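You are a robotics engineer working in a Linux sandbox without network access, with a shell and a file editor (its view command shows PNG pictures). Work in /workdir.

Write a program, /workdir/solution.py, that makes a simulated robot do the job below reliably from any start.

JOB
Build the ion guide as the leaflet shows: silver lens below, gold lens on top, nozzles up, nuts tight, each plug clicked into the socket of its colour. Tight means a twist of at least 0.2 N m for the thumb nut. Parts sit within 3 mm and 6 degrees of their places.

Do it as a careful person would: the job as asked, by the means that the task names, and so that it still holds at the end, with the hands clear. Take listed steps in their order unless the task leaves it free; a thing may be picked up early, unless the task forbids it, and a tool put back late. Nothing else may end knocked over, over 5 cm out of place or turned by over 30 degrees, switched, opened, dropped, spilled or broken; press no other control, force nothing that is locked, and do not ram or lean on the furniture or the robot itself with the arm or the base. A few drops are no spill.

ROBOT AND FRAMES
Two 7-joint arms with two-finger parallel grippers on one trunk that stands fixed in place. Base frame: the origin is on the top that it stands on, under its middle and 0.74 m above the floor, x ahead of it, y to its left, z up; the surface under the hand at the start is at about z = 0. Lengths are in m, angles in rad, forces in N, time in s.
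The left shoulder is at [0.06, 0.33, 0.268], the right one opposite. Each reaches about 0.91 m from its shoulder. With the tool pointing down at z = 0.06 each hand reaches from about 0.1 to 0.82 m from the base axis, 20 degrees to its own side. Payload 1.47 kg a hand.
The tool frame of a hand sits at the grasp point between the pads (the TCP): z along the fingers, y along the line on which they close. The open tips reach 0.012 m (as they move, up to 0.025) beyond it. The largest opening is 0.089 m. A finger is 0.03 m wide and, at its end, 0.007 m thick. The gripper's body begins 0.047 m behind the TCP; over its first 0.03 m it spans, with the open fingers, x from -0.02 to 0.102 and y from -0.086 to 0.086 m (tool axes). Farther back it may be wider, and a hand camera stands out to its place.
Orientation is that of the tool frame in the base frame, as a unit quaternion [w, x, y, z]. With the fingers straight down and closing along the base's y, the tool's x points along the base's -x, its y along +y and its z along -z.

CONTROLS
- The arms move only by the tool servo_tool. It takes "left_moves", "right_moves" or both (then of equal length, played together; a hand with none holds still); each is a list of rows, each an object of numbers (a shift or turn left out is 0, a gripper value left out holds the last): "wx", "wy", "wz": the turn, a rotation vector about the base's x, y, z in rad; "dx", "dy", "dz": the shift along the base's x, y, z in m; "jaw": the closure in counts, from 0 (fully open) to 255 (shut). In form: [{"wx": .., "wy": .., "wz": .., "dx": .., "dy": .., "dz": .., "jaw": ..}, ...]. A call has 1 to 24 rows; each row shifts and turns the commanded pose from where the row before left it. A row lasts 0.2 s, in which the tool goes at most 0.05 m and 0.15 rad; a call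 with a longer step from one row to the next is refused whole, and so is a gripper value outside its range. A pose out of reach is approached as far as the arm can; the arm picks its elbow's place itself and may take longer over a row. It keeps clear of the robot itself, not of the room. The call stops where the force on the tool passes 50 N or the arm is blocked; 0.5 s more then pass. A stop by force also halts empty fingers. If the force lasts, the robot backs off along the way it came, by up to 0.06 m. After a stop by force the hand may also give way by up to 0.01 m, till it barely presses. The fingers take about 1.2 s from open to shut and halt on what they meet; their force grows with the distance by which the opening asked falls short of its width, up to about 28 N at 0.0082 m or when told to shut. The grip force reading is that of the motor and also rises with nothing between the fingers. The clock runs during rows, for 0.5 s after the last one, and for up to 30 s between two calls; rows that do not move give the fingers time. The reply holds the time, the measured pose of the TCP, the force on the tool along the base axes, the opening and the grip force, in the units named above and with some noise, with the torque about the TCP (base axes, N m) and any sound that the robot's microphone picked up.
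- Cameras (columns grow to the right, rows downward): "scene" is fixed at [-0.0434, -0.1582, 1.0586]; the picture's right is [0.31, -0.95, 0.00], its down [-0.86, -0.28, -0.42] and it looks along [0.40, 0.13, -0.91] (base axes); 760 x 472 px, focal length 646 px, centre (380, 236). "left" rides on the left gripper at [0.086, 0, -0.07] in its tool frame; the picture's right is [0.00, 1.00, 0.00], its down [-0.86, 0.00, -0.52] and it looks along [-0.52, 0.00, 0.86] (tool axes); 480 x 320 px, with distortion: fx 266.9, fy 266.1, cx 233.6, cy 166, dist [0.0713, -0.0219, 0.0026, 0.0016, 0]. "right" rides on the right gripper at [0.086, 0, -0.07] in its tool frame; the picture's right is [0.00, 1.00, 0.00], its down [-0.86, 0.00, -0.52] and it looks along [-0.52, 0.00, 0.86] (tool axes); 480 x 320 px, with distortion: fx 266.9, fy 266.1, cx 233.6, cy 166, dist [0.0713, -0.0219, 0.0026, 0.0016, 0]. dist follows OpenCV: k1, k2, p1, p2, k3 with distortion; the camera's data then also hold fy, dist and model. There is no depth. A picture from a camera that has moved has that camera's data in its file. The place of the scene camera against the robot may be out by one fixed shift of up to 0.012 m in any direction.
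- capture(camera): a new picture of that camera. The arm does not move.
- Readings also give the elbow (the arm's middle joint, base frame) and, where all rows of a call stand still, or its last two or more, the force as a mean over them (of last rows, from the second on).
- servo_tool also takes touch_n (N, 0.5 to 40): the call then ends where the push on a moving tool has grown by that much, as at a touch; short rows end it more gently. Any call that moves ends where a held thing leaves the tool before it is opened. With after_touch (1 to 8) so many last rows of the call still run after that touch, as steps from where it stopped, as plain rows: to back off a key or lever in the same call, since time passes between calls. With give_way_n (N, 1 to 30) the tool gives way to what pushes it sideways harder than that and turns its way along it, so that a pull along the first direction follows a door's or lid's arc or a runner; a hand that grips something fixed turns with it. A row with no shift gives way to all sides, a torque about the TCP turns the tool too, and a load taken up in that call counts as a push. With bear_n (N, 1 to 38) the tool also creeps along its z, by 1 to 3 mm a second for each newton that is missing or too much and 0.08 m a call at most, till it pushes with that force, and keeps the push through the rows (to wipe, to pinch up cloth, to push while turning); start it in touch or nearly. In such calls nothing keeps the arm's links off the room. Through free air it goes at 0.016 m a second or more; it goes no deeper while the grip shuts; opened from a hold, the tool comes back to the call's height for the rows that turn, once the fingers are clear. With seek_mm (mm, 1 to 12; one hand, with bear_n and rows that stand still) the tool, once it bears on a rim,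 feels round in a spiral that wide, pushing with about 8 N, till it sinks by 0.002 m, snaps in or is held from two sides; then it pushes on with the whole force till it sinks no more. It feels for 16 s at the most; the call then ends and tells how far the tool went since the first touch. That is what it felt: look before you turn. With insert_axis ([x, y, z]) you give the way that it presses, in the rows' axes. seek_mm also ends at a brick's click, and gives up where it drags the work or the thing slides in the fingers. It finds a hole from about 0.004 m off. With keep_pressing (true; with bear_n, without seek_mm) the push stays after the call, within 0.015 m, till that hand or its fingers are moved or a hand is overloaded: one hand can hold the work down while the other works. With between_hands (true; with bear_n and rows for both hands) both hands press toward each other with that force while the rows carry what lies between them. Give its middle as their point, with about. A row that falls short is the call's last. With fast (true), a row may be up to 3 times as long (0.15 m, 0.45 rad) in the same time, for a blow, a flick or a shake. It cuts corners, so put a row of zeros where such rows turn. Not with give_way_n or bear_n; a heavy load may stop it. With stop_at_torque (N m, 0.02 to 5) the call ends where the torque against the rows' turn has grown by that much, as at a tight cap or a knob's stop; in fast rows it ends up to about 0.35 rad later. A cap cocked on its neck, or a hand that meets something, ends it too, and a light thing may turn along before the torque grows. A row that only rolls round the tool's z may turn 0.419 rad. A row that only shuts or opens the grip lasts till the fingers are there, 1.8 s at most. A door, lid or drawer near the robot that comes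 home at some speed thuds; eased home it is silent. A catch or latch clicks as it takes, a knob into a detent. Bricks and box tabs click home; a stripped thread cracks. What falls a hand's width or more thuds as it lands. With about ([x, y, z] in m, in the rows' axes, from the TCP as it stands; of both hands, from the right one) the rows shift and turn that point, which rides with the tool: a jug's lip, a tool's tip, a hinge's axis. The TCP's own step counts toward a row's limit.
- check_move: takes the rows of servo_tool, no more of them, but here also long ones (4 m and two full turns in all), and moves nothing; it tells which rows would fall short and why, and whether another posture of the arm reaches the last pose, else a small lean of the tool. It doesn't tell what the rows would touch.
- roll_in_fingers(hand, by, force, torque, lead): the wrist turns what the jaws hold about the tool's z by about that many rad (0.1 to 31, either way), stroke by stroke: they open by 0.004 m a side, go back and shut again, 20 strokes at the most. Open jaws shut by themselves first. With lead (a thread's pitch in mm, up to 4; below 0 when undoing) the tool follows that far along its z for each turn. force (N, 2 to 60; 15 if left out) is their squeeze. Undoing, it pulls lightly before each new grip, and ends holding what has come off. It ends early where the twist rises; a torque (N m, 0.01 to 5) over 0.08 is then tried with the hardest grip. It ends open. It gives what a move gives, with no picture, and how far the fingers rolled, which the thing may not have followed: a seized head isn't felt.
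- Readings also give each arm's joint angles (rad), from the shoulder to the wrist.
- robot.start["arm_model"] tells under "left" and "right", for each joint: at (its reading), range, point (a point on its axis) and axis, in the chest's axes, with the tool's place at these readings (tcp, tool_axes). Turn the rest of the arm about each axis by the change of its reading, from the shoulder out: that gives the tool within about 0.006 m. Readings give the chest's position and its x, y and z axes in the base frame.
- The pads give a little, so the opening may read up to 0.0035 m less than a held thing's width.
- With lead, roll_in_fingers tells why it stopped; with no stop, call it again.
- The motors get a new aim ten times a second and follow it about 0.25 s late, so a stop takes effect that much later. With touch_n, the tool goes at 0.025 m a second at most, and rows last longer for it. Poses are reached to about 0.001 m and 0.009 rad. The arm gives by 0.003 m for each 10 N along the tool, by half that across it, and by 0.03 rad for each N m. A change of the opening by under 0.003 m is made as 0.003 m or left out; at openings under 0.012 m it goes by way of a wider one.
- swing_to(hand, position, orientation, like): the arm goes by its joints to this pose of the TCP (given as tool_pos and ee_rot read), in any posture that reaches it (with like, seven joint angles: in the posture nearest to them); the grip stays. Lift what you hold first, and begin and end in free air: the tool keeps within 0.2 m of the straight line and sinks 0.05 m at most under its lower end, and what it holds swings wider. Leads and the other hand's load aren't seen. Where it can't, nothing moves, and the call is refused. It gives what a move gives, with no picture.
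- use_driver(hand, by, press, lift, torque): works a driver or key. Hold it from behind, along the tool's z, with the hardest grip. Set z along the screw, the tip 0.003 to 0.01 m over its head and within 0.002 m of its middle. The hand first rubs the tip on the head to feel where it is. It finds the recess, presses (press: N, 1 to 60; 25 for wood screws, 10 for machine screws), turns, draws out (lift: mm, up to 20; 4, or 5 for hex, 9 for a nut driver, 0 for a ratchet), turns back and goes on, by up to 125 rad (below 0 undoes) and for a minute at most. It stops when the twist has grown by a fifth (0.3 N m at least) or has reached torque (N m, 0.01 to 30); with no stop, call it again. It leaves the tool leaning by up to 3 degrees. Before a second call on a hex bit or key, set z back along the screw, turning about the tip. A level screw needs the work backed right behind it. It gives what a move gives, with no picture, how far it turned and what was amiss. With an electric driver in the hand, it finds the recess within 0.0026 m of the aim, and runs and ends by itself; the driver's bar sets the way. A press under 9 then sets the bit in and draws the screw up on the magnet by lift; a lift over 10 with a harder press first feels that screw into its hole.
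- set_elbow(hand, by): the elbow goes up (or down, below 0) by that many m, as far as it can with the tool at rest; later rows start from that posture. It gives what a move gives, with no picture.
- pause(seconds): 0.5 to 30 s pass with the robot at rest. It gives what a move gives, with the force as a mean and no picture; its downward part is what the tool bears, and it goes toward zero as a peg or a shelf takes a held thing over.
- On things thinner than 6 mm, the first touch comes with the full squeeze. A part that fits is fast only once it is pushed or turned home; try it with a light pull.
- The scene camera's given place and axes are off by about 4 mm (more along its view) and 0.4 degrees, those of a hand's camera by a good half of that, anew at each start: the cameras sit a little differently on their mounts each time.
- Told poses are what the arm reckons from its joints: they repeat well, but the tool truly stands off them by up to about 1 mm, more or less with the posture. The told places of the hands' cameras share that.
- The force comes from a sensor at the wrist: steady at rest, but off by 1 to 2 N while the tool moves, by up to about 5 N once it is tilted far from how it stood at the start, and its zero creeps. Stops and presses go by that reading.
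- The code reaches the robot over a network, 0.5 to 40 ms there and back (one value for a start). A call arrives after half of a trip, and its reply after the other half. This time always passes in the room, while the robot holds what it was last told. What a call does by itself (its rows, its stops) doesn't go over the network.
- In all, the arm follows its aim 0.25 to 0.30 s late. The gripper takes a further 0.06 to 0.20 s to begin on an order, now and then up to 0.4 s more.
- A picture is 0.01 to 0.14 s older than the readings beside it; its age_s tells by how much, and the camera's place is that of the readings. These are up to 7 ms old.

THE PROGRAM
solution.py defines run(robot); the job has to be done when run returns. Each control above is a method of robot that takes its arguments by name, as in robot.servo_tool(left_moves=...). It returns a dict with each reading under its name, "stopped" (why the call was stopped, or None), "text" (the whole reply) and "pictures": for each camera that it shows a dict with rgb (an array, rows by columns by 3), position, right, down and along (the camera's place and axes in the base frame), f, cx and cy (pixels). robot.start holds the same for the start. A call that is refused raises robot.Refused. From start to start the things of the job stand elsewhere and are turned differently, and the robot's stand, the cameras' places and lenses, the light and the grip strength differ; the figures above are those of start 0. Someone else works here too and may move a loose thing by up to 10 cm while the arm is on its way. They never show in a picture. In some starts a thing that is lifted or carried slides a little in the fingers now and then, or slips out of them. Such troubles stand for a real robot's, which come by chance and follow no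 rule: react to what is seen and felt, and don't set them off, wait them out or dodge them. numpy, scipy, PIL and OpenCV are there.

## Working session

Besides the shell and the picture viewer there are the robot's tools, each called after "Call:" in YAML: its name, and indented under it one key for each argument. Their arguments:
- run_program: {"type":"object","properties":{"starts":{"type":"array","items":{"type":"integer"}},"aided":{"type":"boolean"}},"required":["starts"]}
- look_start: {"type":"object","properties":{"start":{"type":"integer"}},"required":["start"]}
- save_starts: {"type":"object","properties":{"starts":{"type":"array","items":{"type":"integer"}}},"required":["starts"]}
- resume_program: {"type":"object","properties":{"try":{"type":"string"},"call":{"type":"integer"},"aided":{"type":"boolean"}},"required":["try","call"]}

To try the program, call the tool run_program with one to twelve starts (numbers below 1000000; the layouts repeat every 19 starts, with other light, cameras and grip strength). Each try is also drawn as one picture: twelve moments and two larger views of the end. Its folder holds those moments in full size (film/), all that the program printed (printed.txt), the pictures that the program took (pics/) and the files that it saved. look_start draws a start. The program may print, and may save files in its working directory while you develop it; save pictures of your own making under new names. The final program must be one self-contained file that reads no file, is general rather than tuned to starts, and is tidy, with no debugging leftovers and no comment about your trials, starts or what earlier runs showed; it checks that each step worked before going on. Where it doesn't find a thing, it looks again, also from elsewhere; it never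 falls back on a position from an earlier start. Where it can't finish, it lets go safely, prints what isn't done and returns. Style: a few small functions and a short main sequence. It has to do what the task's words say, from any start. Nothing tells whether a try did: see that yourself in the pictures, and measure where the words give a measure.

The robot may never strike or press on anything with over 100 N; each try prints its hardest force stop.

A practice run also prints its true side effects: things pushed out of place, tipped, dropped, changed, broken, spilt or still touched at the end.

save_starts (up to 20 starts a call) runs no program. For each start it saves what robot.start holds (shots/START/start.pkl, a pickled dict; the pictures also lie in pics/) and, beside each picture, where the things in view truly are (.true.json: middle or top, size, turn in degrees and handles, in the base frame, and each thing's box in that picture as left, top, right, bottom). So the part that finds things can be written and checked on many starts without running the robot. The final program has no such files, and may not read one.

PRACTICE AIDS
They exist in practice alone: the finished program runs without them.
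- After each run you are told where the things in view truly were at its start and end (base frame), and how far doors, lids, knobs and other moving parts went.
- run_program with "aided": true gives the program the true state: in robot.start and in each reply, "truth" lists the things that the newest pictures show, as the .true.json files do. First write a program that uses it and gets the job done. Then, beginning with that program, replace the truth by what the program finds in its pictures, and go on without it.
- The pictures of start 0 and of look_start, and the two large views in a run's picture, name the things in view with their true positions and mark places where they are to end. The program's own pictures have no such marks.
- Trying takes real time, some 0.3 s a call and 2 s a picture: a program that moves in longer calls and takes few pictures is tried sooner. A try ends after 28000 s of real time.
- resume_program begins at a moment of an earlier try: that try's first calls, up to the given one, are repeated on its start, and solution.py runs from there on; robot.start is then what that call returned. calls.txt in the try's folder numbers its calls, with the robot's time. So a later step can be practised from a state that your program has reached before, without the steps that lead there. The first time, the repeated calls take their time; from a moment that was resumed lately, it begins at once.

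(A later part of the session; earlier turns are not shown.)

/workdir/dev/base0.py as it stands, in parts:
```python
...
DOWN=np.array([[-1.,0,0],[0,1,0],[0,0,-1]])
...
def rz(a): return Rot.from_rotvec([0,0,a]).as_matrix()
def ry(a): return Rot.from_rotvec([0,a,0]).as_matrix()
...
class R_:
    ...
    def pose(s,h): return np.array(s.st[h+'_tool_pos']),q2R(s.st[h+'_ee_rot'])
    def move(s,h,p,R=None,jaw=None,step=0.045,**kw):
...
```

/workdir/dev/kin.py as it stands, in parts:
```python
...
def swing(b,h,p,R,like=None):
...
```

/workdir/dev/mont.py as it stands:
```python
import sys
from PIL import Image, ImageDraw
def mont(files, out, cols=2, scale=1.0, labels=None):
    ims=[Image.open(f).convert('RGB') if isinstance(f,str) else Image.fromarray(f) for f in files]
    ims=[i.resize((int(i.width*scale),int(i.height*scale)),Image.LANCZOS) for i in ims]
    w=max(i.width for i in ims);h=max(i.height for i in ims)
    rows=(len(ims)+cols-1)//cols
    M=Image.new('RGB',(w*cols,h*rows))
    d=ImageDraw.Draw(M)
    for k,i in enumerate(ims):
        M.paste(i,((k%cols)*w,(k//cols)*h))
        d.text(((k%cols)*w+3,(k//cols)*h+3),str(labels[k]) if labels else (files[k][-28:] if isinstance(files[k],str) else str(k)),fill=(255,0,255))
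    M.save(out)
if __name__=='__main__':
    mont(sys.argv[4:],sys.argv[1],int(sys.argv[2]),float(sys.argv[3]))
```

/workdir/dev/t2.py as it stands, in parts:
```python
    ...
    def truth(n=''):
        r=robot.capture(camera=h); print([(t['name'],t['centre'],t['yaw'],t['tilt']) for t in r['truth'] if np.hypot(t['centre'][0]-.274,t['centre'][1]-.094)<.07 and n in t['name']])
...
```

Call:
run_program:
  starts: [2,4,9,16]
  aided: true

```text
start 2: the program ran to its end; ended at 27 s after 23 calls; force stops 0; side effects: none; picture: runs/010_start2/film.png
truly, at the start (base frame, m): guide flange middle [0.278, 0.085, 0.089], turned -93.0 degrees; entrance lens middle [0.292, 0.268, 0.021], turned -80.0 degrees; exit lens middle [0.371, 0.281, 0.021], turned -80.0 degrees; rod yoke middle [0.045, 0.172, 0.005], turned 93.0 degrees; rod yoke middle [0.281, -0.064, 0.005], turned -178.0 degrees; lens spacer middle [0.168, 0.093, 0.006], turned 75.0 degrees; lens spacer middle [0.454, 0.425, 0.006], turned -126.0 degrees; lens spacer middle [0.279, 0.427, 0.006], turned -41.0 degrees; lens spacer middle [0.32, 0.538, 0.006], turned -138.0 degrees; pole rod middle [0.397, -0.039, 0.057], turned -93.0 degrees; pole rod middle [0.395, -0.085, 0.057], turned -93.0 degrees; pole rod middle [0.392, -0.131, 0.057], turned -93.0 degrees; pole rod middle [0.39, -0.177, 0.057], turned -93.0 degrees; thumb nut middle [0.055, -0.101, 0.01], turned -173.0 degrees; thumb nut middle [0.319, -0.306, 0.01], turned 28.0 degrees; red shorting plug middle [0.234, -0.236, 0.007], turned 49.0 degrees
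truly, at the end (base frame, m): guide flange middle [0.278, 0.085, 0.089], turned -93.0 degrees; entrance lens middle [0.292, 0.268, 0.021], turned -80.0 degrees; exit lens middle [0.371, 0.281, 0.021], turned -80.0 degrees; rod yoke middle [0.045, 0.172, 0.005], turned 93.0 degrees; rod yoke middle [0.281, -0.064, 0.005], turned -178.0 degrees; lens spacer middle [0.168, 0.093, 0.006], turned 75.0 degrees; lens spacer middle [0.454, 0.425, 0.006], turned -126.0 degrees; lens spacer middle [0.279, 0.427, 0.006], turned -41.0 degrees; lens spacer middle [0.32, 0.538, 0.006], turned -138.0 degrees; pole rod middle [0.397, -0.039, 0.057], turned -93.0 degrees; pole rod middle [0.395, -0.085, 0.057], turned -93.0 degrees; pole rod middle [0.392, -0.131, 0.057], turned -93.0 degrees; pole rod middle [0.39, -0.177, 0.057], turned -93.0 degrees; thumb nut middle [0.055, -0.101, 0.01], turned -173.0 degrees; thumb nut middle [0.319, -0.306, 0.01], turned 28.0 degrees; red shorting plug middle [0.234, -0.236, 0.007], turned 49.0 degrees
start 7277.765873908997
swing right [ 0.25 -0.62  0.35] [-0.99 -0.44  0.    2.12  0.    1.47  0.01] -> [-1.004, -0.443, 0.01, 2.117, 0.005, 1.468, 0.003] None 4.4 4.2 err [0.     0.0002 0.0002]
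swing left [0.25 0.62 0.35] [-0.99 -0.44  0.    2.12  0.    1.47  0.01] -> [-0.995, -0.443, 0.002, 2.119, 0.003, 1.466, 0.005] None 8.9 4.9 err [-0.0002 -0.0001 -0.0003]
swing right [ 0.3  -0.62  0.33] [-0.88 -0.59  0.    2.38 -0.    1.06  0.02] -> [-0.859, -0.592, -0.014, 2.375, -0.016, 1.061, 0.033] None 10.2 1.4 err [0.0001 0.0002 0.    ]
times 1.4319980144500732 0.9596514701843262
swing right [ 0.45 -0.36  0.33] [-0.08 -0.65  0.01  2.48 -0.01  0.86  0.03] -> [-0.08, -0.649, 0.009, 2.482, -0.014, 0.86, 0.037] None 11.8 1.7 err [ 0.0002  0.     -0.0003]
times 1.7534008026123047 0.8856537342071533
swing right [ 0.42 -0.05  0.33] [ 0.66 -0.41  0.    2.31 -0.01  0.79  0.02] -> [0.665, -0.407, 0.0, 2.307, -0.009, 0.796, 0.021] None 13.5 2.1 err [-0.0005  0.0005  0.0003]
times 2.0824811458587646 0.8759152889251709
swing right [ 0.22 -0.1   0.33] [ 0.97 -0.77 -0.    2.41  0.    1.4  -0.04] -> [0.939, -0.778, 0.016, 2.417, 0.012, 1.398, -0.052] None 14.9 1.9 err [-0.0004  0.      0.0003]
times 1.9213056564331055 1.369539737701416
swing right [ 0.25 -0.62  0.35] [-0.99 -0.44  0.    2.12  0.    1.47  0.01] -> [-1.007, -0.438, 0.012, 2.114, 0.003, 1.471, 0.005] None 18.0 4.0 err [-0.0001 -0.0005  0.0001]
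swing left [0.3  0.62 0.33] [-0.88 -0.59  0.    2.38 -0.    1.06  0.02] -> [-0.862, -0.592, -0.01, 2.377, -0.017, 1.061, 0.037] None 19.1 1.3 err [-0.0004 -0.0007 -0.0003]
times 1.3477637767791748 0.9819755554199219
swing left [0.45 0.36 0.33] [-0.08 -0.65  0.01  2.48 -0.01  0.86  0.03] -> [-0.079, -0.649, 0.009, 2.484, -0.012, 0.859, 0.035] None 20.9 1.9 err [ 0.     -0.0002 -0.0003]
times 1.9227137565612793 1.3631868362426758
swing left [0.42 0.05 0.33] [ 0.66 -0.41  0.    2.31 -0.01  0.79  0.02] -> [0.668, -0.412, -0.002, 2.314, -0.012, 0.787, 0.026] None 22.6 2.1 err [-0.0006 -0.0005  0.    ]
times 2.0539498329162598 0.8173975944519043
swing left [0.22 0.1  0.33] [ 0.97 -0.77 -0.    2.41  0.    1.4  -0.04] -> [0.946, -0.784, 0.009, 2.421, 0.014, 1.396, -0.051] None 24.1 1.5 err [-0.0007  0.0003 -0.0002]
times 1.524371862411499 0.9040889739990234
swing left [0.25 0.62 0.35] [-0.99 -0.44  0.    2.12  0.    1.47  0.01] -> [-1.004, -0.445, 0.009, 2.119, 0.003, 1.464, 0.005] None 27.1 3.4 err [0.     0.0001 0.0003]
end 7319.654190778732 41.88831830024719

start 4: the program ran to its end; ended at 29 s after 23 calls; force stops 0; side effects: none; picture: runs/010_start4/film.png
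truly, at the start (base frame, m): guide flange middle [0.318, -0.112, 0.089], turned -107.0 degrees; entrance lens middle [0.345, 0.128, 0.021], turned -104.0 degrees; exit lens middle [0.422, 0.108, 0.021], turned -104.0 degrees; rod yoke middle [0.115, -0.087, 0.005], turned -174.0 degrees; lens spacer middle [0.21, 0.151, 0.006], turned -45.0 degrees; lens spacer middle [0.263, 0.144, 0.006], turned 72.0 degrees; lens spacer middle [0.116, 0.027, 0.006], turned 131.0 degrees; lens spacer middle [0.258, 0.3, 0.006], turned 165.0 degrees; pole rod middle [0.403, -0.306, 0.057], turned -102.0 degrees; pole rod middle [0.393, -0.351, 0.057], turned -102.0 degrees; pole rod middle [0.384, -0.396, 0.057], turned -102.0 degrees; pole rod middle [0.374, -0.441, 0.057], turned -102.0 degrees; thumb nut middle [0.239, -0.409, 0.01], turned -32.0 degrees; thumb nut middle [0.003, -0.255, 0.01], turned -98.0 degrees; red shorting plug middle [0.244, -0.315, 0.007], turned -25.0 degrees; blue shorting plug middle [0.506, -0.405, 0.007], turned 161.0 degrees
truly, at the end (base frame, m): guide flange middle [0.318, -0.112, 0.089], turned -107.0 degrees; entrance lens middle [0.345, 0.128, 0.021], turned -104.0 degrees; exit lens middle [0.422, 0.108, 0.021], turned -104.0 degrees; rod yoke middle [0.115, -0.087, 0.005], turned -174.0 degrees; rod yoke middle [0.037, -0.447, 0.005], turned -25.0 degrees; lens spacer middle [0.21, 0.151, 0.006], turned -45.0 degrees; lens spacer middle [0.263, 0.144, 0.006], turned 72.0 degrees; lens spacer middle [0.116, 0.027, 0.006], turned 131.0 degrees; lens spacer middle [0.258, 0.3, 0.006], turned 165.0 degrees; pole rod middle [0.403, -0.306, 0.057], turned -102.0 degrees; pole rod middle [0.393, -0.351, 0.057], turned -102.0 degrees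; pole rod middle [0.384, -0.396, 0.057], turned -102.0 degrees; pole rod middle [0.374, -0.441, 0.057], turned -102.0 degrees; thumb nut middle [0.239, -0.409, 0.01], turned -32.0 degrees; thumb nut middle [0.003, -0.255, 0.01], turned -98.0 degrees; red shorting plug middle [0.244, -0.315, 0.007], turned -25.0 degrees
start 7277.723482608795
swing right [ 0.25 -0.62  0.35] [-0.99 -0.44  0.    2.12  0.    1.47  0.01] -> [-0.974, -0.443, -0.012, 2.121, -0.007, 1.463, 0.012] None 4.5 3.4 err [ 0.0003 -0.0003  0.    ]
swing left [0.25 0.62 0.35] [-0.99 -0.44  0.    2.12  0.    1.47  0.01] -> [-0.998, -0.443, 0.007, 2.117, 0.002, 1.466, 0.009] None 9.1 4.4 err [-0.0001 -0.0002  0.0001]
swing right [ 0.3  -0.62  0.33] [-0.88 -0.59  0.    2.38 -0.    1.06  0.02] -> [-0.86, -0.588, -0.012, 2.374, -0.017, 1.061, 0.038] None 10.4 1.6 err [ 0.0004 -0.0003  0.0001]
times 1.6149470806121826 0.8538005352020264
swing right [ 0.45 -0.36  0.33] [-0.08 -0.65  0.01  2.48 -0.01  0.86  0.03] -> [-0.08, -0.651, 0.009, 2.485, -0.009, 0.855, 0.033] None 12.0 2.0 err [0.0004 0.0006 0.0001]
times 1.9661943912506104 0.8350105285644531
swing right [ 0.42 -0.05  0.33] [ 0.66 -0.41  0.    2.31 -0.01  0.79  0.02] -> [0.674, -0.415, -0.01, 2.316, -0.014, 0.787, 0.021] None 14.4 3.1 err [ 0.0001 -0.0011  0.0007]
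times 3.06477427482605 1.2530927658081055
swing right [ 0.22 -0.1   0.33] [ 0.97 -0.77 -0.    2.41  0.    1.4  -0.04] -> [0.937, -0.775, 0.016, 2.416, 0.016, 1.398, -0.052] None 16.7 2.3 err [0.0002 0.0003 0.    ]
times 2.2981698513031006 0.8560237884521484
swing right [ 0.25 -0.62  0.35] [-0.99 -0.44  0.    2.12  0.    1.47  0.01] -> [-1.0, -0.442, 0.005, 2.117, 0.005, 1.468, 0.005] None 19.7 3.7 err [-0.0002 -0.0001 -0.0005]
swing left [0.3  0.62 0.33] [-0.88 -0.59  0.    2.38 -0.    1.06  0.02] -> [-0.86, -0.59, -0.009, 2.377, -0.017, 1.061, 0.037] None 20.9 2.0 err [ 0.0001 -0.0004 -0.0005]
times 2.04706072807312 1.1205580234527588
swing left [0.45 0.36 0.33] [-0.08 -0.65  0.01  2.48 -0.01  0.86  0.03] -> [-0.08, -0.651, 0.009, 2.484, -0.009, 0.859, 0.03] None 22.7 2.7 err [-0.0002 -0.0005 -0.0002]
times 2.6696343421936035 0.8126022815704346
swing left [0.42 0.05 0.33] [ 0.66 -0.41  0.    2.31 -0.01  0.79  0.02] -> [0.668, -0.408, -0.003, 2.311, -0.012, 0.791, 0.021] None 24.3 1.9 err [-0.0004 -0.0007 -0.0005]
times 1.944005012512207 0.8434939384460449
swing left [0.22 0.1  0.33] [ 0.97 -0.77 -0.    2.41  0.    1.4  -0.04] -> [0.935, -0.78, 0.016, 2.419, 0.019, 1.398, -0.058] None 25.8 1.5 err [-0.0008  0.0001 -0.0002]
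times 1.5358216762542725 1.2004430294036865
swing left [0.25 0.62 0.35] [-0.99 -0.44  0.    2.12  0.    1.47  0.01] -> [-1.004, -0.442, 0.009, 2.115, 0.003, 1.468, 0.0] None 28.9 3.7 err [-0.0001  0.0007  0.0003]
end 7321.333351135254 43.609870195388794

start 9: the program ran to its end; ended at 30 s after 23 calls; force stops 0; side effects: none; picture: runs/010_start9/film.png
truly, at the start (base frame, m): guide flange middle [0.289, 0.014, 0.089], turned -86.0 degrees; entrance lens middle [0.33, 0.185, 0.021], turned -90.0 degrees; exit lens middle [0.41, 0.185, 0.021], turned -90.0 degrees; rod yoke middle [0.427, -0.049, 0.005], turned 73.0 degrees; rod yoke middle [0.127, -0.448, 0.005], turned -76.0 degrees; lens spacer middle [0.163, 0.185, 0.006], turned 97.0 degrees; lens spacer middle [0.484, 0.314, 0.006], turned 150.0 degrees; lens spacer middle [0.234, 0.189, 0.006], turned -95.0 degrees; pole rod middle [0.365, -0.197, 0.057], turned -89.0 degrees; pole rod middle [0.366, -0.243, 0.057], turned -89.0 degrees; pole rod middle [0.366, -0.289, 0.057], turned -89.0 degrees; pole rod middle [0.367, -0.335, 0.057], turned -89.0 degrees; thumb nut middle [0.429, -0.169, 0.01], turned 161.0 degrees; thumb nut middle [0.145, -0.119, 0.01], turned 163.0 degrees; red shorting plug middle [0.56, -0.269, 0.007], turned 112.0 degrees; blue shorting plug middle [0.172, 0.048, 0.007], turned 154.0 degrees
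truly, at the end (base frame, m): guide flange middle [0.289, 0.014, 0.089], turned -86.0 degrees; entrance lens middle [0.33, 0.185, 0.021], turned -90.0 degrees; exit lens middle [0.41, 0.185, 0.021], turned -90.0 degrees; rod yoke middle [0.427, -0.049, 0.005], turned 73.0 degrees; rod yoke middle [0.127, -0.448, 0.005], turned -76.0 degrees; lens spacer middle [0.111, 0.098, 0.006], turned -80.0 degrees; lens spacer middle [0.163, 0.185, 0.006], turned 97.0 degrees; lens spacer middle [0.484, 0.314, 0.006], turned 150.0 degrees; lens spacer middle [0.234, 0.189, 0.006], turned -95.0 degrees; pole rod middle [0.365, -0.197, 0.057], turned -89.0 degrees; pole rod middle [0.366, -0.243, 0.057], turned -89.0 degrees; pole rod middle [0.366, -0.289, 0.057], turned -89.0 degrees; pole rod middle [0.367, -0.335, 0.057], turned -89.0 degrees; thumb nut middle [0.429, -0.169, 0.01], turned 161.0 degrees; thumb nut middle [0.145, -0.119, 0.01], turned 163.0 degrees; blue shorting plug middle [0.172, 0.048, 0.007], turned 154.0 degrees
start 7277.951869249344
swing right [ 0.25 -0.62  0.35] [-0.99 -0.44  0.    2.12  0.    1.47  0.01] -> [-1.005, -0.443, 0.01, 2.119, 0.005, 1.464, 0.007] None 4.3 3.3 err [ 0.0001 -0.0003  0.0002]
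swing left [0.25 0.62 0.35] [-0.99 -0.44  0.    2.12  0.    1.47  0.01] -> [-0.995, -0.443, 0.002, 2.119, 0.003, 1.464, 0.01] None 8.6 6.0 err [-0.0003  0.0004 -0.0005]
swing right [ 0.3  -0.62  0.33] [-0.88 -0.59  0.01  2.38 -0.    1.06  0.02] -> [-0.855, -0.593, -0.017, 2.379, -0.017, 1.056, 0.035] None 10.0 1.3 err [0.     0.0002 0.    ]
times 1.32676100730896 0.8727915287017822
swing right [ 0.45 -0.36  0.33] [-0.08 -0.65  0.01  2.48 -0.01  0.86  0.03] -> [-0.082, -0.648, 0.01, 2.478, -0.012, 0.866, 0.037] None 11.7 2.1 err [0.0001 0.     0.0002]
times 2.104020595550537 0.8409709930419922
swing right [ 0.42 -0.05  0.33] [ 0.66 -0.41  0.    2.31 -0.01  0.79  0.02] -> [0.67, -0.408, -0.009, 2.311, -0.012, 0.792, 0.016] None 14.1 2.7 err [ 0.0005 -0.0008  0.0002]
times 2.663294553756714 1.2076950073242188
swing right [ 0.22 -0.1   0.33] [ 0.97 -0.77 -0.    2.41  0.    1.4  -0.04] -> [0.939, -0.775, 0.01, 2.414, 0.017, 1.401, -0.051] None 16.4 3.0 err [-0.0002 -0.0001  0.0003]
times 2.9634432792663574 0.9260241985321045
swing right [ 0.25 -0.62  0.35] [-0.99 -0.44  0.    2.12  0.    1.47  0.01] -> [-1.004, -0.443, 0.007, 2.117, 0.005, 1.468, 0.0] None 19.5 3.7 err [-0.0007 -0.0002 -0.0001]
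swing left [0.3  0.62 0.33] [-0.88 -0.59  0.    2.38 -0.    1.06  0.02] -> [-0.86, -0.592, -0.014, 2.375, -0.014, 1.061, 0.031] None 20.9 2.3 err [-0.0004  0.     -0.0004]
times 2.2791647911071777 1.0472569465637207
swing left [0.45 0.36 0.33] [-0.08 -0.65  0.01  2.48 -0.01  0.86  0.03] -> [-0.084, -0.651, 0.012, 2.484, -0.007, 0.857, 0.031] None 22.6 2.4 err [ 0.     -0.0003 -0.0003]
times 2.371202230453491 0.832310676574707
swing left [0.42 0.05 0.33] [ 0.66 -0.41  0.    2.31 -0.01  0.79  0.02] -> [0.672, -0.41, -0.01, 2.311, -0.01, 0.792, 0.017] None 25.1 2.5 err [0.0004 0.0008 0.0001]
times 2.4832191467285156 1.2044367790222168
swing left [0.22 0.1  0.33] [ 0.97 -0.77 -0.    2.41  0.    1.4  -0.04] -> [0.937, -0.775, 0.014, 2.416, 0.016, 1.398, -0.056] None 27.4 2.9 err [ 0.0004 -0.0003 -0.0003]
times 2.877136468887329 0.8594989776611328
swing left [0.25 0.62 0.35] [-0.99 -0.44  0.    2.12  0.    1.47  0.01] -> [-1.004, -0.443, 0.007, 2.119, 0.009, 1.466, 0.0] None 30.4 4.4 err [-0.0003  0.      0.    ]
end 7324.808811187744 46.856943130493164

start 16: the program ran to its end; ended at 30 s after 23 calls; force stops 0; side effects: none; picture: runs/010_start16/film.png
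truly, at the start (base frame, m): guide flange middle [0.272, -0.17, 0.089], turned 2.0 degrees; entrance lens middle [0.297, 0.044, 0.021], turned -101.0 degrees; exit lens middle [0.376, 0.028, 0.021], turned -101.0 degrees; rod yoke middle [0.171, 0.157, 0.005], turned -170.0 degrees; rod yoke middle [0.267, -0.549, 0.005], turned -125.0 degrees; lens spacer middle [0.032, 0.252, 0.006], turned 47.0 degrees; lens spacer middle [0.421, -0.154, 0.006], turned -76.0 degrees; lens spacer middle [0.077, 0.162, 0.006], turned 45.0 degrees; pole rod middle [0.417, -0.258, 0.057], turned -101.0 degrees; pole rod middle [0.408, -0.303, 0.057], turned -101.0 degrees; pole rod middle [0.399, -0.348, 0.057], turned -101.0 degrees; pole rod middle [0.39, -0.393, 0.057], turned -101.0 degrees; thumb nut middle [0.189, -0.334, 0.01], turned -39.0 degrees; thumb nut middle [0.303, -0.301, 0.01], turned 100.0 degrees; red shorting plug middle [0.17, -0.283, 0.007], turned -46.0 degrees; blue shorting plug middle [0.45, -0.11, 0.007], turned 93.0 degrees
truly, at the end (base frame, m): guide flange middle [0.272, -0.17, 0.089], turned 2.0 degrees; entrance lens middle [0.297, 0.044, 0.021], turned -101.0 degrees; exit lens middle [0.376, 0.028, 0.021], turned -101.0 degrees; rod yoke middle [0.171, 0.157, 0.005], turned -170.0 degrees; rod yoke middle [0.267, -0.549, 0.005], turned -125.0 degrees; lens spacer middle [0.032, 0.252, 0.006], turned 47.0 degrees; lens spacer middle [0.285, 0.209, 0.006], turned 167.0 degrees; lens spacer middle [0.421, -0.154, 0.006], turned -76.0 degrees; lens spacer middle [0.077, 0.162, 0.006], turned 45.0 degrees; pole rod middle [0.417, -0.258, 0.057], turned -101.0 degrees; pole rod middle [0.408, -0.303, 0.057], turned -101.0 degrees; pole rod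 middle [0.399, -0.348, 0.057], turned -101.0 degrees; pole rod middle [0.39, -0.393, 0.057], turned -101.0 degrees; thumb nut middle [0.189, -0.334, 0.01], turned -39.0 degrees; thumb nut middle [0.303, -0.301, 0.01], turned 100.0 degrees; red shorting plug middle [0.17, -0.283, 0.007], turned -46.0 degrees
start 7276.884624958038
swing right [ 0.25 -0.62  0.35] [-0.99 -0.44  0.    2.12  0.    1.47  0.01] -> [-0.984, -0.442, -0.007, 2.117, -0.002, 1.468, 0.009] None 4.4 3.0 err [-0.0002 -0.0002  0.0002]
swing left [0.25 0.62 0.35] [-0.99 -0.44  0.    2.12  0.    1.47  0.01] -> [-0.997, -0.445, 0.002, 2.119, 0.005, 1.468, 0.002] None 8.6 4.0 err [-0.0007 -0.0002  0.0001]
swing right [ 0.3  -0.62  0.33] [-0.88 -0.59  0.01  2.38 -0.    1.06  0.02] -> [-0.857, -0.592, -0.016, 2.375, -0.017, 1.059, 0.037] None 9.9 1.4 err [-0.0001  0.0002 -0.0001]
times 1.3579373359680176 0.8745808601379395
swing right [ 0.45 -0.36  0.33] [-0.08 -0.65  0.01  2.48 -0.01  0.86  0.03] -> [-0.082, -0.649, 0.012, 2.48, -0.014, 0.862, 0.038] None 11.5 1.9 err [-0.0003  0.0007  0.0001]
times 1.8854269981384277 0.862520694732666
swing right [ 0.42 -0.05  0.33] [ 0.66 -0.41  0.    2.31 -0.01  0.79  0.02] -> [0.67, -0.412, -0.007, 2.314, -0.014, 0.789, 0.024] None 14.0 2.5 err [ 0.0002 -0.001   0.0001]
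times 2.4905338287353516 1.1280837059020996
swing right [ 0.22 -0.1   0.33] [ 0.97 -0.77 -0.    2.41  0.    1.4  -0.04] -> [0.953, -0.77, 0.005, 2.412, 0.007, 1.403, -0.045] None 16.2 2.0 err [ 0.0002  0.0002 -0.0002]
times 2.049161911010742 0.8560328483581543
swing right [ 0.25 -0.62  0.35] [-0.99 -0.44  0.    2.12  0.    1.47  0.01] -> [-1.0, -0.443, 0.007, 2.119, 0.003, 1.464, 0.002] None 19.2 3.5 err [-0.0001 -0.0001  0.0001]
swing left [0.3  0.62 0.33] [-0.88 -0.59  0.    2.38 -0.    1.06  0.02] -> [-0.86, -0.593, -0.01, 2.377, -0.019, 1.059, 0.037] None 20.6 2.2 err [-0.0001 -0.0002  0.0005]
times 2.2300429344177246 0.9789314270019531
swing left [0.45 0.36 0.33] [-0.08 -0.65  0.01  2.48 -0.01  0.86  0.03] -> [-0.08, -0.649, 0.01, 2.484, -0.012, 0.857, 0.035] None 22.4 2.2 err [ 0.0003 -0.0003 -0.0002]
times 2.2525904178619385 0.8927640914916992
swing left [0.42 0.05 0.33] [ 0.66 -0.41  0.    2.31 -0.01  0.79  0.02] -> [0.67, -0.412, -0.007, 2.314, -0.014, 0.787, 0.026] None 24.8 2.8 err [ 0.0002  0.0003 -0.0003]
times 2.8344528675079346 1.1019704341888428
swing left [0.22 0.1  0.33] [ 0.97 -0.77 -0.    2.41  0.    1.4  -0.04] -> [0.935, -0.771, 0.014, 2.414, 0.017, 1.401, -0.056] None 27.1 2.2 err [ 0.0002 -0.0003 -0.0005]
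times 2.2377607822418213 0.8905935287475586
swing left [0.25 0.62 0.35] [-0.99 -0.44  0.    2.12  0.    1.47  0.01] -> [-1.002, -0.44, 0.007, 2.115, 0.005, 1.468, 0.009] None 30.1 3.5 err [-0.0002  0.0004 -0.0001]
end 7318.410415649414 41.52579307556152
```

```bash
cd /workdir; grep -H -E '^(start|end)' runs/01[0-3]*/printed.txt; cut -c1-200 runs/010*/printed.txt
```

```text
runs/010_start16/printed.txt:start 7276.884624958038
runs/010_start16/printed.txt:end 7318.410415649414 41.52579307556152
runs/010_start2/printed.txt:start 7277.765873908997
runs/010_start2/printed.txt:end 7319.654190778732 41.88831830024719
runs/010_start4/printed.txt:start 7277.723482608795
runs/010_start4/printed.txt:end 7321.333351135254 43.609870195388794
runs/010_start9/printed.txt:start 7277.951869249344
runs/010_start9/printed.txt:end 7324.808811187744 46.856943130493164
start 7276.884624958038
swing right [ 0.25 -0.62  0.35] [-0.99 -0.44  0.    2.12  0.    1.47  0.01] -> [-0.984, -0.442, -0.007, 2.117, -0.002, 1.468, 0.009] None 4.4 3.0 err [-0.0002 -0.0002  0.0002]
swing left [0.25 0.62 0.35] [-0.99 -0.44  0.    2.12  0.    1.47  0.01] -> [-0.997, -0.445, 0.002, 2.119, 0.005, 1.468, 0.002] None 8.6 4.0 err [-0.0007 -0.0002  0.0001]
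swing right [ 0.3  -0.62  0.33] [-0.88 -0.59  0.01  2.38 -0.    1.06  0.02] -> [-0.857, -0.592, -0.016, 2.375, -0.017, 1.059, 0.037] None 9.9 1.4 err [-0.0001  0.0002 -0.0001]
times 1.3579373359680176 0.8745808601379395
swing right [ 0.45 -0.36  0.33] [-0.08 -0.65  0.01  2.48 -0.01  0.86  0.03] -> [-0.082, -0.649, 0.012, 2.48, -0.014, 0.862, 0.038] None 11.5 1.9 err [-0.0003  0.0007  0.0001]
times 1.8854269981384277 0.862520694732666
swing right [ 0.42 -0.05  0.33] [ 0.66 -0.41  0.    2.31 -0.01  0.79  0.02] -> [0.67, -0.412, -0.007, 2.314, -0.014, 0.789, 0.024] None 14.0 2.5 err [ 0.0002 -0.001   0.0001]
times 2.4905338287353516 1.1280837059020996
swing right [ 0.22 -0.1   0.33] [ 0.97 -0.77 -0.    2.41  0.    1.4  -0.04] -> [0.953, -0.77, 0.005, 2.412, 0.007, 1.403, -0.045] None 16.2 2.0 err [ 0.0002  0.0002 -0.0002]
times 2.049161911010742 0.8560328483581543
swing right [ 0.25 -0.62  0.35] [-0.99 -0.44  0.    2.12  0.    1.47  0.01] -> [-1.0, -0.443, 0.007, 2.119, 0.003, 1.464, 0.002] None 19.2 3.5 err [-0.0001 -0.0001  0.0001]
swing left [0.3  0.62 0.33] [-0.88 -0.59  0.    2.38 -0.    1.06  0.02] -> [-0.86, -0.593, -0.01, 2.377, -0.019, 1.059, 0.037] None 20.6 2.2 err [-0.0001 -0.0002  0.0005]
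times 2.2300429344177246 0.9789314270019531
swing left [0.45 0.36 0.33] [-0.08 -0.65  0.01  2.48 -0.01  0.86  0.03] -> [-0.08, -0.649, 0.01, 2.484, -0.012, 0.857, 0.035] None 22.4 2.2 err [ 0.0003 -0.0003 -0.0002]
times 2.2525904178619385 0.8927640914916992
swing left [0.42 0.05 0.33] [ 0.66 -0.41  0.    2.31 -0.01  0.79  0.02] -> [0.67, -0.412, -0.007, 2.314, -0.014, 0.787, 0.026] None 24.8 2.8 err [ 0.0002  0.0003 -0.0003]
times 2.8344528675079346 1.1019704341888428
swing left [0.22 0.1  0.33] [ 0.97 -0.77 -0.    2.41  0.    1.4  -0.04] -> [0.935, -0.771, 0.014, 2.414, 0.017, 1.401, -0.056] None 27.1 2.2 err [ 0.0002 -0.0003 -0.0005]
times 2.2377607822418213 0.8905935287475586
swing left [0.25 0.62 0.35] [-0.99 -0.44  0.    2.12  0.    1.47  0.01] -> [-1.002, -0.44, 0.007, 2.115, 0.005, 1.468, 0.009] None 30.1 3.5 err [-0.0002  0.0004 -0.0001]
end 7318.410415649414 41.52579307556152
start 7277.765873908997
swing right [ 0.25 -0.62  0.35] [-0.99 -0.44  0.    2.12  0.    1.47  0.01] -> [-1.004, -0.443, 0.01, 2.117, 0.005, 1.468, 0.003] None 4.4 4.2 err [0.     0.0002 0.0002]
swing left [0.25 0.62 0.35] [-0.99 -0.44  0.    2.12  0.    1.47  0.01] -> [-0.995, -0.443, 0.002, 2.119, 0.003, 1.466, 0.005] None 8.9 4.9 err [-0.0002 -0.0001 -0.0003]
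swing right [ 0.3  -0.62  0.33] [-0.88 -0.59  0.    2.38 -0.    1.06  0.02] -> [-0.859, -0.592, -0.014, 2.375, -0.016, 1.061, 0.033] None 10.2 1.4 err [0.0001 0.0002 0.    ]
times 1.4319980144500732 0.9596514701843262
swing right [ 0.45 -0.36  0.33] [-0.08 -0.65  0.01  2.48 -0.01  0.86  0.03] -> [-0.08, -0.649, 0.009, 2.482, -0.014, 0.86, 0.037] None 11.8 1.7 err [ 0.0002  0.     -0.0003]
times 1.7534008026123047 0.8856537342071533
swing right [ 0.42 -0.05  0.33] [ 0.66 -0.41  0.    2.31 -0.01  0.79  0.02] -> [0.665, -0.407, 0.0, 2.307, -0.009, 0.796, 0.021] None 13.5 2.1 err [-0.0005  0.0005  0.0003]
times 2.0824811458587646 0.8759152889251709
swing right [ 0.22 -0.1   0.33] [ 0.97 -0.77 -0.    2.41  0.    1.4  -0.04] -> [0.939, -0.778, 0.016, 2.417, 0.012, 1.398, -0.052] None 14.9 1.9 err [-0.0004  0.      0.0003]
times 1.9213056564331055 1.369539737701416
swing right [ 0.25 -0.62  0.35] [-0.99 -0.44  0.    2.12  0.    1.47  0.01] -> [-1.007, -0.438, 0.012, 2.114, 0.003, 1.471, 0.005] None 18.0 4.0 err [-0.0001 -0.0005  0.0001]
swing left [0.3  0.62 0.33] [-0.88 -0.59  0.    2.38 -0.    1.06  0.02] -> [-0.862, -0.592, -0.01, 2.377, -0.017, 1.061, 0.037] None 19.1 1.3 err [-0.0004 -0.0007 -0.0003]
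times 1.3477637767791748 0.9819755554199219
swing left [0.45 0.36 0.33] [-0.08 -0.65  0.01  2.48 -0.01  0.86  0.03] -> [-0.079, -0.649, 0.009, 2.484, -0.012, 0.859, 0.035] None 20.9 1.9 err [ 0.     -0.0002 -0.0003]
times 1.9227137565612793 1.3631868362426758
swing left [0.42 0.05 0.33] [ 0.66 -0.41  0.    2.31 -0.01  0.79  0.02] -> [0.668, -0.412, -0.002, 2.314, -0.012, 0.787, 0.026] None 22.6 2.1 err [-0.0006 -0.0005  0.    ]
times 2.0539498329162598 0.8173975944519043
swing left [0.22 0.1  0.33] [ 0.97 -0.77 -0.    2.41  0.    1.4  -0.04] -> [0.946, -0.784, 0.009, 2.421, 0.014, 1.396, -0.051] None 24.1 1.5 err [-0.0007  0.0003 -0.0002]
times 1.524371862411499 0.9040889739990234
swing left [0.25 0.62 0.35] [-0.99 -0.44  0.    2.12  0.    1.47  0.01] -> [-1.004, -0.445, 0.009, 2.119, 0.003, 1.464, 0.005] None 27.1 3.4 err [0.     0.0001 0.0003]
end 7319.654190778732 41.88831830024719
start 7277.723482608795
swing right [ 0.25 -0.62  0.35] [-0.99 -0.44  0.    2.12  0.    1.47  0.01] -> [-0.974, -0.443, -0.012, 2.121, -0.007, 1.463, 0.012] None 4.5 3.4 err [ 0.0003 -0.0003  0.    ]
swing left [0.25 0.62 0.35] [-0.99 -0.44  0.    2.12  0.    1.47  0.01] -> [-0.998, -0.443, 0.007, 2.117, 0.002, 1.466, 0.009] None 9.1 4.4 err [-0.0001 -0.0002  0.0001]
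swing right [ 0.3  -0.62  0.33] [-0.88 -0.59  0.    2.38 -0.    1.06  0.02] -> [-0.86, -0.588, -0.012, 2.374, -0.017, 1.061, 0.038] None 10.4 1.6 err [ 0.0004 -0.0003  0.0001]
times 1.6149470806121826 0.8538005352020264
swing right [ 0.45 -0.36  0.33] [-0.08 -0.65  0.01  2.48 -0.01  0.86  0.03] -> [-0.08, -0.651, 0.009, 2.485, -0.009, 0.855, 0.033] None 12.0 2.0 err [0.0004 0.0006 0.0001]
times 1.9661943912506104 0.8350105285644531
swing right [ 0.42 -0.05  0.33] [ 0.66 -0.41  0.    2.31 -0.01  0.79  0.02] -> [0.674, -0.415, -0.01, 2.316, -0.014, 0.787, 0.021] None 14.4 3.1 err [ 0.0001 -0.0011  0.0007]
times 3.06477427482605 1.2530927658081055
swing right [ 0.22 -0.1   0.33] [ 0.97 -0.77 -0.    2.41  0.    1.4  -0.04] -> [0.937, -0.775, 0.016, 2.416, 0.016, 1.398, -0.052] None 16.7 2.3 err [0.0002 0.0003 0.    ]
times 2.2981698513031006 0.8560237884521484
swing right [ 0.25 -0.62  0.35] [-0.99 -0.44  0.    2.12  0.    1.47  0.01] -> [-1.0, -0.442, 0.005, 2.117, 0.005, 1.468, 0.005] None 19.7 3.7 err [-0.0002 -0.0001 -0.0005]
swing left [0.3  0.62 0.33] [-0.88 -0.59  0.    2.38 -0.    1.06  0.02] -> [-0.86, -0.59, -0.009, 2.377, -0.017, 1.061, 0.037] None 20.9 2.0 err [ 0.0001 -0.0004 -0.0005]
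times 2.04706072807312 1.1205580234527588
swing left [0.45 0.36 0.33] [-0.08 -0.65  0.01  2.48 -0.01  0.86  0.03] -> [-0.08, -0.651, 0.009, 2.484, -0.009, 0.859, 0.03] None 22.7 2.7 err [-0.0002 -0.0005 -0.0002]
times 2.6696343421936035 0.8126022815704346
swing left [0.42 0.05 0.33] [ 0.66 -0.41  0.    2.31 -0.01  0.79  0.02] -> [0.668, -0.408, -0.003, 2.311, -0.012, 0.791, 0.021] None 24.3 1.9 err [-0.0004 -0.0007 -0.0005]
times 1.944005012512207 0.8434939384460449
swing left [0.22 0.1  0.33] [ 0.97 -0.77 -0.    2.41  0.    1.4  -0.04] -> [0.935, -0.78, 0.016, 2.419, 0.019, 1.398, -0.058] None 25.8 1.5 err [-0.0008  0.0001 -0.0002]
times 1.5358216762542725 1.2004430294036865
swing left [0.25 0.62 0.35] [-0.99 -0.44  0.    2.12  0.    1.47  0.01] -> [-1.004, -0.442, 0.009, 2.115, 0.003, 1.468, 0.0] None 28.9 3.7 err [-0.0001  0.0007  0.0003]
end 7321.333351135254 43.609870195388794
start 7277.951869249344
swing right [ 0.25 -0.62  0.35] [-0.99 -0.44  0.    2.12  0.    1.47  0.01] -> [-1.005, -0.443, 0.01, 2.119, 0.005, 1.464, 0.007] None 4.3 3.3 err [ 0.0001 -0.0003  0.0002]
swing left [0.25 0.62 0.35] [-0.99 -0.44  0.    2.12  0.    1.47  0.01] -> [-0.995, -0.443, 0.002, 2.119, 0.003, 1.464, 0.01] None 8.6 6.0 err [-0.0003  0.0004 -0.0005]
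swing right [ 0.3  -0.62  0.33] [-0.88 -0.59  0.01  2.38 -0.    1.06  0.02] -> [-0.855, -0.593, -0.017, 2.379, -0.017, 1.056, 0.035] None 10.0 1.3 err [0.     0.0002 0.    ]
times 1.32676100730896 0.8727915287017822
swing right [ 0.45 -0.36  0.33] [-0.08 -0.65  0.01  2.48 -0.01  0.86  0.03] -> [-0.082, -0.648, 0.01, 2.478, -0.012, 0.866, 0.037] None 11.7 2.1 err [0.0001 0.     0.0002]
times 2.104020595550537 0.8409709930419922
swing right [ 0.42 -0.05  0.33] [ 0.66 -0.41  0.    2.31 -0.01  0.79  0.02] -> [0.67, -0.408, -0.009, 2.311, -0.012, 0.792, 0.016] None 14.1 2.7 err [ 0.0005 -0.0008  0.0002]
times 2.663294553756714 1.2076950073242188
swing right [ 0.22 -0.1   0.33] [ 0.97 -0.77 -0.    2.41  0.    1.4  -0.04] -> [0.939, -0.775, 0.01, 2.414, 0.017, 1.401, -0.051] None 16.4 3.0 err [-0.0002 -0.0001  0.0003]
times 2.9634432792663574 0.9260241985321045
swing right [ 0.25 -0.62  0.35] [-0.99 -0.44  0.    2.12  0.    1.47  0.01] -> [-1.004, -0.443, 0.007, 2.117, 0.005, 1.468, 0.0] None 19.5 3.7 err [-0.0007 -0.0002 -0.0001]
swing left [0.3  0.62 0.33] [-0.88 -0.59  0.    2.38 -0.    1.06  0.02] -> [-0.86, -0.592, -0.014, 2.375, -0.014, 1.061, 0.031] None 20.9 2.3 err [-0.0004  0.     -0.0004]
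times 2.2791647911071777 1.0472569465637207
swing left [0.45 0.36 0.33] [-0.08 -0.65  0.01  2.48 -0.01  0.86  0.03] -> [-0.084, -0.651, 0.012, 2.484, -0.007, 0.857, 0.031] None 22.6 2.4 err [ 0.     -0.0003 -0.0003]
times 2.371202230453491 0.832310676574707
swing left [0.42 0.05 0.33] [ 0.66 -0.41  0.    2.31 -0.01  0.79  0.02] -> [0.672, -0.41, -0.01, 2.311, -0.01, 0.792, 0.017] None 25.1 2.5 err [0.0004 0.0008 0.0001]
times 2.4832191467285156 1.2044367790222168
swing left [0.22 0.1  0.33] [ 0.97 -0.77 -0.    2.41  0.    1.4  -0.04] -> [0.937, -0.775, 0.014, 2.416, 0.016, 1.398, -0.056] None 27.4 2.9 err [ 0.0004 -0.0003 -0.0003]
times 2.877136468887329 0.8594989776611328
swing left [0.25 0.62 0.35] [-0.99 -0.44  0.    2.12  0.    1.47  0.01] -> [-1.004, -0.443, 0.007, 2.119, 0.009, 1.466, 0.0] None 30.4 4.4 err [-0.0003  0.      0.    ]
end 7324.808811187744 46.856943130493164
```

```bash
cd /workdir
python3 - <<'E'
import sys,glob; sys.path.insert(0,'dev')
from mont import mont
fs=[f for f in sorted(glob.glob('runs/010_start4/pics/*.png')) if '/000_' not in f]
mont(fs[1:],'dev/m1.png',4,0.85)
E
```

```text
(no output)
```

View /workdir/dev/m1.png

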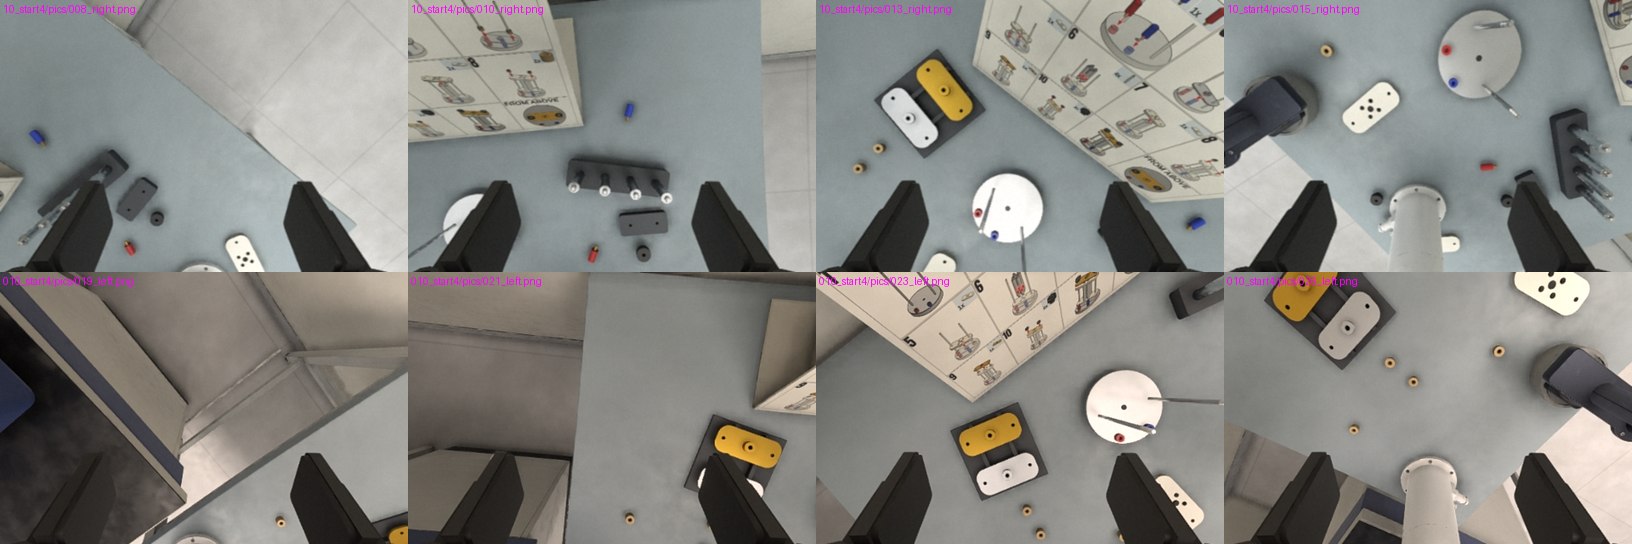

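```bash
cd /workdir; cat dev/base0.py dev/kin.py | sed "s/^    print('swing'.*$//" > solution.py; cat >> solution.py <<'E'
def T(yaw,tilt=0): return rz(yaw)@ry(tilt)@DOWN
def run(robot):
    b=R_(robot); pics=[]; truth={}
    def note(r):
        for t in r.get('truth',[]): truth[(t['name'],tuple(t['centre']))]=t
    note(robot.start)
    def at(h,s,az,r,tilt,turn=0):
        a=np.radians(az)
        return swing(b,h,[0.06+r*np.cos(a),s*(0.33+r*np.sin(a)),0.33],T(s*(a+turn)+np.pi,tilt))
    for h,s in (('right',-1),('left',1)):
        p,R=b.pose(h); b.move(h,[p[0],p[1],0.34]); at(h,s,45,0.3,0)
    r=robot.capture(camera='scene'); note(r); pics.append(('scene',None,None,r['pictures']['scene']))
    for h,s in (('right',-1),('left',1)):
        for v in ((90,0.24,0.05),(38,0.38,0.3),(-5,0.43,0.45),(-38,0.47,0.45),(-35,0.28,0.1),(-68,0.22,0.0),(-55,0.27,0.2,1.0),(20,0.27,0.05)):
            if at(h,s,*v):
                r=robot.capture(camera=h); note(r); pics.append((h,b.pose(h),b.st[h+'_opening'],r['pictures'][h]))
        at(h,s,45,0.3,0)
    pickle.dump((pics,list(truth.values())),open('survey.pkl','wb'))
E
```

```text
(no output)
```

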